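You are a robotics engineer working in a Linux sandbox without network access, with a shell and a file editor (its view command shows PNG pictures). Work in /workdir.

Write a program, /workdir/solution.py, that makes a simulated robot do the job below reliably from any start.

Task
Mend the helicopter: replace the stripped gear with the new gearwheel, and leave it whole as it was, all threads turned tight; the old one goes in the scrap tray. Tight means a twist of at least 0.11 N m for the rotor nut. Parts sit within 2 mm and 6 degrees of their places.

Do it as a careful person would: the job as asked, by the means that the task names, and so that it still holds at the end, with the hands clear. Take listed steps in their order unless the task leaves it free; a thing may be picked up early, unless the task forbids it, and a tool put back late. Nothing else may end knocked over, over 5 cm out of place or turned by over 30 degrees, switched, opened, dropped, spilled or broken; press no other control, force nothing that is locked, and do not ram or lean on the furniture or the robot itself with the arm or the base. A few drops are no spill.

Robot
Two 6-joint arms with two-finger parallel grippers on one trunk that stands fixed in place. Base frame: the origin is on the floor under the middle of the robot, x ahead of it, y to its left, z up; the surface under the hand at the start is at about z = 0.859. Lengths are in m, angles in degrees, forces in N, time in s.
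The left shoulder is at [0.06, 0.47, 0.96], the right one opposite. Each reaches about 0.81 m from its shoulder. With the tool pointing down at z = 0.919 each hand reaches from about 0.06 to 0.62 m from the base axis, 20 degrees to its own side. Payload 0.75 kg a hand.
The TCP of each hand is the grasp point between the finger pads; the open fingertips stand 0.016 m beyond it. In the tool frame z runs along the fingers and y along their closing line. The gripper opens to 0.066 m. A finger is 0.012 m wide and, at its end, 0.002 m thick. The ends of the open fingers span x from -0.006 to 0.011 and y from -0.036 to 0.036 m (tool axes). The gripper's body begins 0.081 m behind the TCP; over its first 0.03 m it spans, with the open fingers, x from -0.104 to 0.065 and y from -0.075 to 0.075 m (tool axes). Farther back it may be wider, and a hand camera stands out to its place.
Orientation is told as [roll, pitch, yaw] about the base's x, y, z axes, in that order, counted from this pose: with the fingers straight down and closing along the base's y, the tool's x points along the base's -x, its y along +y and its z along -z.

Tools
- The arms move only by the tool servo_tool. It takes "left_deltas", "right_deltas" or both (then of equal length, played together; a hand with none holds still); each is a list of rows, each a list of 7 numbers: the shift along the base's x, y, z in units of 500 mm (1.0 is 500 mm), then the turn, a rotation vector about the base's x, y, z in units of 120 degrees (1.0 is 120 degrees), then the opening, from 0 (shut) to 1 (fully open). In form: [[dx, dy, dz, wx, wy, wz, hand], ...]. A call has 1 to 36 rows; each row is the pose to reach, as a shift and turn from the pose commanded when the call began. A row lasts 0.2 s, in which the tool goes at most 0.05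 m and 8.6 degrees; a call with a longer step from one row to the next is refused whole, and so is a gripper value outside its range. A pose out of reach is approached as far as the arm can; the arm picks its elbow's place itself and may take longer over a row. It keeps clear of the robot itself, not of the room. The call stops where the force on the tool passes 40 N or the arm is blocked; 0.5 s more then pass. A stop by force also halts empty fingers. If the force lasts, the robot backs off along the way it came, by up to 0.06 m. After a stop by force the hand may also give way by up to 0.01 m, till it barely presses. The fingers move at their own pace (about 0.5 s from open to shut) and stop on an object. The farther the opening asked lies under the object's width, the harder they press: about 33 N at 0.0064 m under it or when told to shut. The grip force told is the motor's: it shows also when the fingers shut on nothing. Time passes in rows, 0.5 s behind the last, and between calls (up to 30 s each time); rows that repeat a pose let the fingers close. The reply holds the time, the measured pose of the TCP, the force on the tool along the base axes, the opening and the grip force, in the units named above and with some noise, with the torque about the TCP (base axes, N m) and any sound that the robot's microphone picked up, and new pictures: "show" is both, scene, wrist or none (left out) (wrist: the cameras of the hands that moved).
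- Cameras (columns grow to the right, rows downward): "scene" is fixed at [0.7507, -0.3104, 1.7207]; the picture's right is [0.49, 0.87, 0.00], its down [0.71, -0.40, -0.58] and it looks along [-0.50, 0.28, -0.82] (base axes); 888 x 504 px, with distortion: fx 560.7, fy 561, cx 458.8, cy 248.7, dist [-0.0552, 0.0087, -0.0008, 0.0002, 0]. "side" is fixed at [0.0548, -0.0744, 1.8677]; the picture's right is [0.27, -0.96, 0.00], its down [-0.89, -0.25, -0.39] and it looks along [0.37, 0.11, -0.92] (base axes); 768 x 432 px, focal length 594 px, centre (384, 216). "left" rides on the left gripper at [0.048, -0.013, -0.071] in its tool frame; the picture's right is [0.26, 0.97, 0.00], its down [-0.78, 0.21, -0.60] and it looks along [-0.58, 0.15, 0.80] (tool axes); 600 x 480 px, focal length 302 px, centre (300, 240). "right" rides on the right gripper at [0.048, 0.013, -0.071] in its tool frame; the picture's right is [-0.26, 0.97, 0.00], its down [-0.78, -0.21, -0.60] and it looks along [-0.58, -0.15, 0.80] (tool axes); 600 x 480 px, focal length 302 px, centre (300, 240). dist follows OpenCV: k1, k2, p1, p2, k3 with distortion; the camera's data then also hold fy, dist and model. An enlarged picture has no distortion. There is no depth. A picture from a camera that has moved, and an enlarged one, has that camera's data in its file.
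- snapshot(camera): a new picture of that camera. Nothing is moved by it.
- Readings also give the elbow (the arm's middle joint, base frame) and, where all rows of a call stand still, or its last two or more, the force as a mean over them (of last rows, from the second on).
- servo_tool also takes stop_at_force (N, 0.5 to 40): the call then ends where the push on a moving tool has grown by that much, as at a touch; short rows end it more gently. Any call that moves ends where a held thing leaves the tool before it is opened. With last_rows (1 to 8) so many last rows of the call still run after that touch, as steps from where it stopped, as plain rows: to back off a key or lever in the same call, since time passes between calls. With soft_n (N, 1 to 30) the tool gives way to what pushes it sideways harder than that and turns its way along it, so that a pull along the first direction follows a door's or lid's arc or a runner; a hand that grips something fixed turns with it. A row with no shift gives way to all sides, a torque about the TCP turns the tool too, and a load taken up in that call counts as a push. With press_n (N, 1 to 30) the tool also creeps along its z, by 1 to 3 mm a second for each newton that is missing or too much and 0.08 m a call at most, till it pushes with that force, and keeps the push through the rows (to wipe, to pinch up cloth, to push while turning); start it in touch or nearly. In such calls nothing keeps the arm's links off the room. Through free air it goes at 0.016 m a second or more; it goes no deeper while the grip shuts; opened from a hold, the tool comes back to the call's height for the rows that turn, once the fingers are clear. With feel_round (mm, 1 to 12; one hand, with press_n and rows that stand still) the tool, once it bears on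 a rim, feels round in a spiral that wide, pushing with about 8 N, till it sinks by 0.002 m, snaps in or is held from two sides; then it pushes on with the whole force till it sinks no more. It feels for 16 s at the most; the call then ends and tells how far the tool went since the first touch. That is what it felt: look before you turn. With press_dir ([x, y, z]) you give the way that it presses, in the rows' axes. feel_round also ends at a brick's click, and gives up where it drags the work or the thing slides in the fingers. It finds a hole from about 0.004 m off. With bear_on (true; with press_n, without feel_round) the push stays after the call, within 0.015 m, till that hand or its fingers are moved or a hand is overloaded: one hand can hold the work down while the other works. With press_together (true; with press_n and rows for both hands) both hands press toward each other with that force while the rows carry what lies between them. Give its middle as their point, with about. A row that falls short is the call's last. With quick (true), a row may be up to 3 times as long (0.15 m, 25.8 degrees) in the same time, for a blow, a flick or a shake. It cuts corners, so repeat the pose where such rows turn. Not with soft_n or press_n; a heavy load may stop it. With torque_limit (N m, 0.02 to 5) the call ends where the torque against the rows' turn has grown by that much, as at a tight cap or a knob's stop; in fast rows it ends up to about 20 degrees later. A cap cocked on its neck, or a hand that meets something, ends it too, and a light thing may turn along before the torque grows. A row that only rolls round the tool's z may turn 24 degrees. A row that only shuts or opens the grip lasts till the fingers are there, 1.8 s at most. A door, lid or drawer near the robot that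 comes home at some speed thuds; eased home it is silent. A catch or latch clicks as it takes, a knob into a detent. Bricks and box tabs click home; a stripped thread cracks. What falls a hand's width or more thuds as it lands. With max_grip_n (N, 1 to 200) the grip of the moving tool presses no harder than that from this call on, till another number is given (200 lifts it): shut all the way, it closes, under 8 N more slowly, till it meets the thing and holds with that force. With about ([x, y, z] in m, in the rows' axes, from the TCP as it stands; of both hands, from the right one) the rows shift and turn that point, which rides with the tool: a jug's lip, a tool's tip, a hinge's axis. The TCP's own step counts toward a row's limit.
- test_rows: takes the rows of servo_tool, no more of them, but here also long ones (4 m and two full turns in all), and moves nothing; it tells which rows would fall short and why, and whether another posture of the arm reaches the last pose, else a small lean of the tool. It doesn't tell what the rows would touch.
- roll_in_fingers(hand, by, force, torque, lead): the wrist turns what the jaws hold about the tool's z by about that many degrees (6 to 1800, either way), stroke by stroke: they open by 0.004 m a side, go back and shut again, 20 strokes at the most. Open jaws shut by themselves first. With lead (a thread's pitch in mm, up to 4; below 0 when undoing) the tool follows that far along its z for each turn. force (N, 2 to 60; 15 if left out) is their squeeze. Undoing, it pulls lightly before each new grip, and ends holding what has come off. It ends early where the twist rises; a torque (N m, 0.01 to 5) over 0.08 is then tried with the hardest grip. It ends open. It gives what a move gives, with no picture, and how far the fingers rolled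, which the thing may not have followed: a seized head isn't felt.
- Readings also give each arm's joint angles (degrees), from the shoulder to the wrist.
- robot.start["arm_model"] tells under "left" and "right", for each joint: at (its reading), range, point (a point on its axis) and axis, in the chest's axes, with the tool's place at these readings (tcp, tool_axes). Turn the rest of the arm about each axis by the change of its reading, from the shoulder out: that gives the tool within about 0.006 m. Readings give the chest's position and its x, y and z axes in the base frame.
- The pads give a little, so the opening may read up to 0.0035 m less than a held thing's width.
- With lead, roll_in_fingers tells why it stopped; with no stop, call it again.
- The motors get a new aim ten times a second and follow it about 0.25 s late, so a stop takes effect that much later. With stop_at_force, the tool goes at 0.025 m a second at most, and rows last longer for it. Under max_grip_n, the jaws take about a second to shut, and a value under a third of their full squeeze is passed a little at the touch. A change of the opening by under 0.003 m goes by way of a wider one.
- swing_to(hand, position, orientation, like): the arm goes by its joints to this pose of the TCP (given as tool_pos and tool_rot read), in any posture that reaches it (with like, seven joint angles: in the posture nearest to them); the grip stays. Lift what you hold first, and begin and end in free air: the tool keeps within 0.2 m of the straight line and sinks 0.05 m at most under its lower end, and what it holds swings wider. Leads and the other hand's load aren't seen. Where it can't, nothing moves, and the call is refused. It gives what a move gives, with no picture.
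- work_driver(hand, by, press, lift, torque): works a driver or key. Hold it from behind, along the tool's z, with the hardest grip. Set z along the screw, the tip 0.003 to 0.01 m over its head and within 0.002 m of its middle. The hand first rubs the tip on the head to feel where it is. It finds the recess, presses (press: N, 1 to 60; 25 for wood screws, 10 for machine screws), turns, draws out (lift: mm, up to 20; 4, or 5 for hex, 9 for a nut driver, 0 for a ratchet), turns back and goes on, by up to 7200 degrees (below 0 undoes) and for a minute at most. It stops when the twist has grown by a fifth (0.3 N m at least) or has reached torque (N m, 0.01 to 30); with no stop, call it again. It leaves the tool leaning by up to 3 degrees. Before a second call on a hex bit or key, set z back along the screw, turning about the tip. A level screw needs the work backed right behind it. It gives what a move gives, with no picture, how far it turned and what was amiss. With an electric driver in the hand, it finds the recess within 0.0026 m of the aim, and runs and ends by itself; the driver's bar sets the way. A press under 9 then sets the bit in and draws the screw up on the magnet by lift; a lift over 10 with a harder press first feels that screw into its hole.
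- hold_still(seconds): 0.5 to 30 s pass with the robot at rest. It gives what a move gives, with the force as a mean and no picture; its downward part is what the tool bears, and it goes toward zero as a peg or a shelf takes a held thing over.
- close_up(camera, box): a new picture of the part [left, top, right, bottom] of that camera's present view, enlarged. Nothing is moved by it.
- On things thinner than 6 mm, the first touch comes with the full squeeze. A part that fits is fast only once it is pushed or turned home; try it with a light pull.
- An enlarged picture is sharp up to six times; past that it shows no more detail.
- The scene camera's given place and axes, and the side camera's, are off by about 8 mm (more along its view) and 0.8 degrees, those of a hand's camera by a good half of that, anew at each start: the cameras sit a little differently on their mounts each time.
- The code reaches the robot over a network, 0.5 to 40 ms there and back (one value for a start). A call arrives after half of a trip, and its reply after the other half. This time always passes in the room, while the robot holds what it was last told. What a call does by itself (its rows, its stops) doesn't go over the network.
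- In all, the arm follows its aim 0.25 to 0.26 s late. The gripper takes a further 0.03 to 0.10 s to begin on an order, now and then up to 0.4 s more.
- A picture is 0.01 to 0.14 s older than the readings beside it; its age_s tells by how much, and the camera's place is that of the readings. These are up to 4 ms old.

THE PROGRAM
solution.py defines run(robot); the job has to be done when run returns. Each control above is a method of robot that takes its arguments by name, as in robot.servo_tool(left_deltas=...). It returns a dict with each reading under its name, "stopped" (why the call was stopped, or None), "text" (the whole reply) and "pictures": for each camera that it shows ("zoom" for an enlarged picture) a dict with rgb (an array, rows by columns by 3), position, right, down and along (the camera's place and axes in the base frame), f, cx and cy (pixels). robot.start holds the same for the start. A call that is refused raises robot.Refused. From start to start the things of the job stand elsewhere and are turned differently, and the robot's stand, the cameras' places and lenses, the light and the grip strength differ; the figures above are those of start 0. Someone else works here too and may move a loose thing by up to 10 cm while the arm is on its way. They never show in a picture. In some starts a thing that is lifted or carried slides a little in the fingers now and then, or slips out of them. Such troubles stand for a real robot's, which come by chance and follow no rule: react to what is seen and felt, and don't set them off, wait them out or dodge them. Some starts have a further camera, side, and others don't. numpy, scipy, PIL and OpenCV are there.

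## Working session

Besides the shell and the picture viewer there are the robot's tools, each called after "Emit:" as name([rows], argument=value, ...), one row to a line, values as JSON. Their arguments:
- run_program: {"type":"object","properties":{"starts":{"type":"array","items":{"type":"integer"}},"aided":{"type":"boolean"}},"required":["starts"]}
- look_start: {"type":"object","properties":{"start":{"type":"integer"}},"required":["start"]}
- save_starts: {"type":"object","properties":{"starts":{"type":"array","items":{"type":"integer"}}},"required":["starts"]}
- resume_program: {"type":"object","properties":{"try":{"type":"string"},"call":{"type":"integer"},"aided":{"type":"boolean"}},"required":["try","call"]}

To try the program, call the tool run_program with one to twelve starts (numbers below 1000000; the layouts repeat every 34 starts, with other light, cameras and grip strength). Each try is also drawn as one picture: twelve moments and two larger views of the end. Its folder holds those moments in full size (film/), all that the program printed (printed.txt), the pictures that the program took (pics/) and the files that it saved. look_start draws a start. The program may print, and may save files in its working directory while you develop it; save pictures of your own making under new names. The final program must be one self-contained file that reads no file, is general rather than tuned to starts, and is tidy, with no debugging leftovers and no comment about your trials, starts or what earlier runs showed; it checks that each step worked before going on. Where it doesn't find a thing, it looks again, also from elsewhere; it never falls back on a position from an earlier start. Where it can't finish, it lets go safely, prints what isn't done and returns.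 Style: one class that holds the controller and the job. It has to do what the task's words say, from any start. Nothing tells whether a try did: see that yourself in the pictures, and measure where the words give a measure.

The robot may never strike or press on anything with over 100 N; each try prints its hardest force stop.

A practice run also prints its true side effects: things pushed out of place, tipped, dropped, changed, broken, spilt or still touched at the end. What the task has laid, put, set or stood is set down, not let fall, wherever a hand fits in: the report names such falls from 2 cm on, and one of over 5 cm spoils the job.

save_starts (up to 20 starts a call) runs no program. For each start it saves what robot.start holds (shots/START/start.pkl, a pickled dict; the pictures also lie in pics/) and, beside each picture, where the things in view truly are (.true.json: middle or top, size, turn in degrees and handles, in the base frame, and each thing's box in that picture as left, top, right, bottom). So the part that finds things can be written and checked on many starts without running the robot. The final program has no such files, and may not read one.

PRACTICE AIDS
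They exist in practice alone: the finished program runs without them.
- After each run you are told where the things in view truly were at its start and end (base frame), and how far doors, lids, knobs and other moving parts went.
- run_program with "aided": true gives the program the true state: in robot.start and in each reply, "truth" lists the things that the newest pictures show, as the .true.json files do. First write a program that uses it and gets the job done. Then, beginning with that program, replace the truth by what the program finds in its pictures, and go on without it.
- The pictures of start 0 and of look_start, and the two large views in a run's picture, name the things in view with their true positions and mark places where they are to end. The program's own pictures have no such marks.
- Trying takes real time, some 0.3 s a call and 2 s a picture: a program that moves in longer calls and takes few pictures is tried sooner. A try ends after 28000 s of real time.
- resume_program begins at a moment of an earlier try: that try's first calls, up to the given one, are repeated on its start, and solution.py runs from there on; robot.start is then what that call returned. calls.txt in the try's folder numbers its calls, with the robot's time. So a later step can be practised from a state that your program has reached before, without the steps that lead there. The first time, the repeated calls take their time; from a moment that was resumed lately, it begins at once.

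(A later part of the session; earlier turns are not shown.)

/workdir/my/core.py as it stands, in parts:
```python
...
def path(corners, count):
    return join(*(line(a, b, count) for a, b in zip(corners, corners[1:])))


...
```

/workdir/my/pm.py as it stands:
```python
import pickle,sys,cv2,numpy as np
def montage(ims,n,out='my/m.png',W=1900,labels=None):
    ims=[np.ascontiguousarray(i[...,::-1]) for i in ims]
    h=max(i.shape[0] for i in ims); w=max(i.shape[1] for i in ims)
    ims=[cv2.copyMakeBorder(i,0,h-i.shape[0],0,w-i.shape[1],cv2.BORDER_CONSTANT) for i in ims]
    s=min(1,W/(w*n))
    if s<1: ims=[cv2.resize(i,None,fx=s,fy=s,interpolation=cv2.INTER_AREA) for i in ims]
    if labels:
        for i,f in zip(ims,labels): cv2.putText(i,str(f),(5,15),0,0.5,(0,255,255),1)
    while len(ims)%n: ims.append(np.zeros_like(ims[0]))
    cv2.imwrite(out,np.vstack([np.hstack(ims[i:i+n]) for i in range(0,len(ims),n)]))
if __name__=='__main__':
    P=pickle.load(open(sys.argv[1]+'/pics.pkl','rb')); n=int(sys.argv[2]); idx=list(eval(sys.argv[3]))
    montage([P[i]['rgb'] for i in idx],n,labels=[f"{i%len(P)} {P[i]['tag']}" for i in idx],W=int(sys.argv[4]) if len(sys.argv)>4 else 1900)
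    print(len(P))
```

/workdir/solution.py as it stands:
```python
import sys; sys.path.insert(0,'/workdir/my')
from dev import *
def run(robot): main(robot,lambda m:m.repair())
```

```bash
cd /workdir; grep -l torque_limit runs/*/solution.py my/*.py my/src_v*/* 2>/dev/null | head; grep -n "torque_limit" -r runs/*/solution.py my/*.py | cut -c1-220 | head; grep -h -i "torque\b.*stop\|stop.*torque" runs/*/trace.txt runs/*/printed.txt | cut -c1-200 | head -20; sed -n '/STEP undo_nut/,/STEP lay_aside nut/p' runs/028_start209/trace.txt | grep "roll 300" | cut -c1-190;  sed -n '/STEP tighten/,$p' runs/028_start209/trace.txt | grep "roll -" | cut -c1-190 | (head -7; tail -14); cat my/sab.py
```

```text
runs/018_start0/solution.py
runs/018_start19/solution.py
runs/018_start32/solution.py
my/src_v1/g_moving.py
runs/018_start0/solution.py:16:        m.turn_nut(-300,torque_limit=.2)
runs/018_start0/solution.py:24:        m.turn_nut(-300,torque_limit=.2); m.say(tr(m))
runs/018_start19/solution.py:16:        m.turn_nut(-300,torque_limit=.2)
runs/018_start19/solution.py:24:        m.turn_nut(-300,torque_limit=.2); m.say(tr(m))
runs/018_start32/solution.py:16:        m.turn_nut(-300,torque_limit=.2)
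runs/018_start32/solution.py:24:        m.turn_nut(-300,torque_limit=.2); m.say(tr(m))
48   roll 300 turns 0.83 [-151.0, -90.0, -90.0, -90.0] tip [  1.69  -3.41 137.79] yaw 119.8 tilt 0.1 F [1.2, -0.8, 11.1] Tz -0.11 w 25.0 g 33.1 
60   roll 300 turns 1.67 [146.0, -90.0, -90.0, -90.0] tip [  1.68  -3.25 138.93] yaw 120.2 tilt 0.3 F [-0.4, -0.1, 9.2] Tz -0.09 w 23.1 g 33.3 
76   roll 300 turns 2.50 [94.0, -89.0, -89.0, -89.0] tip [  2.2   -4.78 139.18] yaw 119.5 tilt 0.6 F [-1.1, 0.4, 6.3] Tz -0.08 w 23.0 g 32.8 
91   roll 300 turns 3.33 [35.0, -89.0, -89.0, -89.0] tip [  1.41  -2.19 137.49] yaw 119.9 tilt 0.1 F [3.3, -1.0, 11.5] Tz -0.08 w 24.9 g 33.3 
103   roll 300 turns 4.17 [-35.0, -89.0, -89.0, -89.0] tip [  0.81  -3.88 139.01] yaw 120.1 tilt 0.1 F [-2.4, 0.6, 7.5] Tz -0.09 w 23.0 g 33.4 
119   roll 300 turns 5.00 [-84.0, -89.0, -89.0, -89.0] tip [  1.17  -3.03 139.21] yaw 119.7 tilt 0.4 F [1.7, -1.2, 8.3] Tz -0.13 w 23.2 g 33.3 
138   roll 300 turns 5.83 [-144.0, -89.0, -89.0, -89.0] tip [  0.9   -1.74 140.11] yaw 119.6 tilt 0.1 F [1.6, 0.7, 8.2] Tz -0.09 w 24.4 g 33.4 
151   roll 300 turns 6.67 [147.0, -89.0, -89.0, -89.0] tip [  2.58  -5.24 140.77] yaw 119.6 tilt 0.8 F [1.8, -0.3, 7.7] Tz -0.07 w 23.2 g 32.5 
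482   roll -300 turns 4.33 [-137.0, -94.0, -94.0, -94.0] tip [  1.44   0.61 136.69] yaw 180.0 tilt 0.7 F [-3.1, -0.4, 4.9] Tz 0.12 w 25.0 g 32.6 
503   roll -300 turns 3.50 [-67.0, -94.0, -95.0, -95.0] tip [  5.31   0.76 135.4 ] yaw -179.4 tilt 0.1 F [3.2, -0.9, 8.7] Tz 0.11 w 23.3 g 32.8 
520   roll -300 turns 2.67 [-18.0, -96.0, -97.0, -97.0] tip [  4.62   1.77 137.18] yaw -179.6 tilt 0.1 F [-0.9, -0.2, 6.1] Tz 0.11 w 23.2 g 33.1 
534   roll -300 turns 1.83 [40.0, -97.0, -97.0, -97.0] tip [  2.53   1.   136.8 ] yaw -179.7 tilt 0.5 F [-0.9, 0.1, 5.4] Tz 0.14 w 24.4 g 32.8 
547   roll -300 turns 1.00 [113.0, -97.0, -98.0, -98.0] tip [  3.85   1.24 135.68] yaw -179.6 tilt 0.7 F [-3.4, 1.4, 3.6] Tz 0.06 w 23.2 g 33.3 
562   roll -6 turns 0.98 [97.0, -98.0, -99.0, -99.0] tip [  1.06  -2.87 135.56] yaw 114.3 tilt 0.2 F [-1.4, 0.2, 10.4] Tz 0.12 w 22.9 g 33.0 
563   roll -6 turns 0.97 [91.0, -98.0, -99.0, -99.0] tip [  0.49  -3.26 135.37] yaw 108.3 tilt 0.3 F [-2.0, 1.0, 10.9] Tz 0.14 w 22.9 g 33.1 
48 136.68] yaw 109.2 tilt 0.0 F [-0.8, 0.1, 12.7] Tz 0.15 w 23.0 g 33.0 
639   roll -6 turns 0.10 [129.0, -99.0, -99.0, -99.0] tip [  0.23  -2.69 136.57] yaw 103.2 tilt 0.1 F [-0.2, -0.3, 14.1] Tz 0.13 w 23.0 g 32.9 
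641   roll -6 turns 0.08 [123.0, -99.0, -99.0, -99.0] tip [  1.13  -3.31 136.46] yaw 97.4 tilt 0.1 F [-0.9, 0.3, 12.4] Tz 0.16 w 23.0 g 32.8 
642   roll -6 turns 0.07 [117.0, -99.0, -100.0, -99.0] tip [  0.59  -3.42 136.47] yaw 91.0 tilt 0.1 F [-0.9, 0.5, 13.1] Tz 0.16 w 23.0 g 33.0 
643   roll -6 turns 0.05 [111.0, -99.0, -100.0, -99.0] tip [  0.28  -3.47 136.37] yaw 85.2 tilt 0.1 F [0.3, -0.3, 15.3] Tz 0.13 w 23.0 g 32.9 
644   roll -6 turns 0.03 [105.0, -99.0, -100.0, -99.0] tip [ -0.14  -3.5  136.38] yaw 79.1 tilt 0.1 F [2.1, -1.8, 15.3] Tz 0.16 w 23.0 g 33.1 
646   roll -6 turns 0.02 [99.0, -99.0, -100.0, -99.0] tip [ -0.72  -3.48 136.33] yaw 73.3 tilt 0.1 F [-0.4, -0.5, 13.3] Tz 0.14 w 23.0 g 33.2 
647   roll -6 turns -0.00 [93.0, -99.0, -100.0, -99.0] tip [ -1.26  -3.35 136.23] yaw 67.2 tilt 0.1 F [-1.2, 0.8, 11.9] Tz 0.12 w 23.0 g 32.4 
648   roll -6 turns -0.02 [87.0, -99.0, -100.0, -99.0] tip [ -1.57  -3.28 136.14] yaw 61.4 tilt 0.2 F [-1.2, 0.6, 13.1] Tz 0.2 w 23.0 g 33.2 
649   roll -6 turns -0.03 [81.0, -99.0, -100.0, -99.0] tip [ -1.94  -3.18 136.12] yaw 55.3 tilt 0.1 F [3.0, -2.0, 16.2] Tz 0.33 w 23.0 g 33.3 
651   roll -6 turns -0.05 [75.0, -99.0, -100.0, -99.0] tip [ -1.98  -2.77 136.05] yaw 49.2 tilt 0.1 F [-0.7, 0.1, 12.8] Tz 0.29 w 23.0 g 32.8 
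from dev import *
class Sab(Dev):
    """test harness: lets parts go at chosen places, and gives the program a wrong belief"""
    plan={}; last=6
    def put_aside(s,side,shared=False):
        name=s.load(side); todo=s.plan.get(name)
        if not todo: return super().put_aside(side,shared)
        kind,x,y,z,deg=todo.pop(0); H=s.pose('helicopter')
        if kind=='right':
            super().put_aside(side,True); s.employ('right'); s.pick('right',name); side='right'
        here=s.pose(name)
        spot=upright((x,y,s.bench+z),heading(here)+deg) if kind!='rel' else upright((*carry(H,(x,y,0))[:2],s.bench+z),heading(here)+deg)
        s.travel(side,s.holding(name,spot)); s.glide(side,s.holding(name,spot))
        s.suppose(name,frame((*(unit((H[:3,3]-spot[:3,3])[:2])*70),0))@upright((*spot[:2,3],s.bench),heading(here)))
        s.let_go(side,name); s.photograph(side); t=s.robot.truth[NAMES[name]]
        s.say('DROPPED',name,t['centre'],t['yaw'],t['tilt'],loud=True)
        s.employ('left')
        raise InterruptedError('test drop')
    def steps(s): return super().steps()[:s.last]
```

```bash
cd /workdir; python3 -c "
import sys,cv2; sys.path.insert(0,'my')
from pm import montage
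fs=['runs/027_start205/pics/559_zoom.png','runs/027_start205/pics/563_zoom.png','runs/027_start209/pics/476_zoom.png']
montage([cv2.imread(f)[...,::-1] for f in fs],3,out='my/m.png'); print(cv2.imread(fs[0]).shape)
"; cat my/dry.py my/ed.py my/build.sh
```

```text
(480, 600, 3)
from dev import *
import json,tempfile,time
class Stub:
    class Refused(Exception): pass
    def __init__(s,start):
        s.start=start; s.r=dict(start); s.arms={k:make_arm(start,k) for k in SIDES}; s.t=0; s.rows=0
        for k,a in s.arms.items(): a.joints=np.radians(start[k+'_joint angles'])[JOINTS]; a.aim=forward(a,a.joints)[0]
    def put(s,k,T):
        a=s.arms[k]; a.joints=backward(a,T,a.joints); P=forward(a,a.joints)[0]
        if norm(gap(T,P)[:3])>3: print('short',k,gap(T,P)[:3])
        if np.abs(a.joints[5])>np.radians(172): print('roll limit',np.degrees(a.joints))
        s.r[k+'_tool_pos']=P[:3,3]/1e3; s.r[k+'_tool_rot']=Rotation.from_matrix(P[:3,:3]@DOWN).as_euler('xyz',degrees=True); s.r[k+'_joint angles']=np.degrees(np.insert(a.joints,2,0))
    def swing_to(s,hand,position,orientation,like):
        a=s.arms[hand]; a.joints=np.radians(like)[JOINTS]; a.aim=pointing_down(np.array(position)*1e3,orientation[2]); s.put(hand,a.aim); return dict(s.r)
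    def servo_tool(s,**k):
        for side in SIDES:
            if side+'_deltas' in k:
                a=s.arms[side]; last=a.aim; assert len(k[side+'_deltas'])<=36
                for d in k[side+'_deltas']:
                    T=moved(a.aim,np.array(d[:6])*np.repeat([500,np.radians(120)],3)); g=gap(T,last); last=T
                    assert norm(g[:3])<50 and np.degrees(norm(g[3:]))<24; s.put(side,T); s.t+=.2
                a.aim=last; s.t+=.5; s.r[side+'_width']=d[6]*.066 if d[6] else s.across/1e3
        s.r['clock']=s.t; return dict(s.r)
    def snapshot(s,camera): return dict(s.r)
    def close_up(s,camera,box): return dict(s.r,pictures={'zoom':s.r['pictures'][camera]})
class Dry(Dev):
    def note(s,*a): s.shots.append(0)
    def checkpoint(s): pass
    def trials(s,*a): s.scores=[]; yield .6
    def fit(s,*a,**k): pass
    def sight_fingers(s,side): return 1
    def sight_links(s,view): pass
    def coloured(s,*a): return True
    def overview(s,view,name):
        t=TR[NAMES[name] if name!='helicopter' else 'rotor nut']; return [upright(np.array(t.get('centre',t.get('top')))*1e3)]
    def chart(s,view):
        X=MAP_LOW+np.indices(s.bare.shape)[::-1].T.transpose(1,0,2)*MAP_GRAIN-s.pose('helicopter')[:2,3]
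        s.bare=(abs(X[...,0])<136)&(X[...,1]<700)&(X[...,1]>-470)
    def close_on(s,side,name,*a): s.robot.r.across=THINGS[name].across; super().close_on(side,name,*a)
    def settle(s,side,goal,**k): s.arms[side].way[:]=0; return super().settle(side,goal,**k)
core.aim_for=lambda arm,j: forward(arm,j)[0]
for i in map(int,sys.argv[1:]):
    os.chdir('/workdir'); st=pickle.load(open(f'shots/{i}/start.pkl','rb')); TR={x['name']:x for x in json.load(open(f'shots/{i}/pics/000_scene.true.json'))['things']}
    os.chdir('/tmp'); t0=time.time(); m=Dry(Stub(st)); m.repair(); print(i,'calls',m.robot.n,'pics',len(m.shots),'t',round(m.robot.r.t),'cpu',round(time.time()-t0)); os.system("grep -E '^[0-9]+ (grip|spot)' trace.txt | cut -d' ' -f2- | tr -d \"'\" | tr '\\n' ';'; echo")
def sub(f,a,b,n=1):
    s=open(f).read(); assert s.count(a)==n,(f,a,s.count(a)); open(f,'w').write(s.replace(a,b))
def between(f,a,b,new):
    s=open(f).read(); i=s.index(a); j=s.index(b,i) if b else len(s); open(f,'w').write(s[:i]+new+s[j:])
cd /workdir/src && cat [a-z]_*.py > ../my/core.py
```

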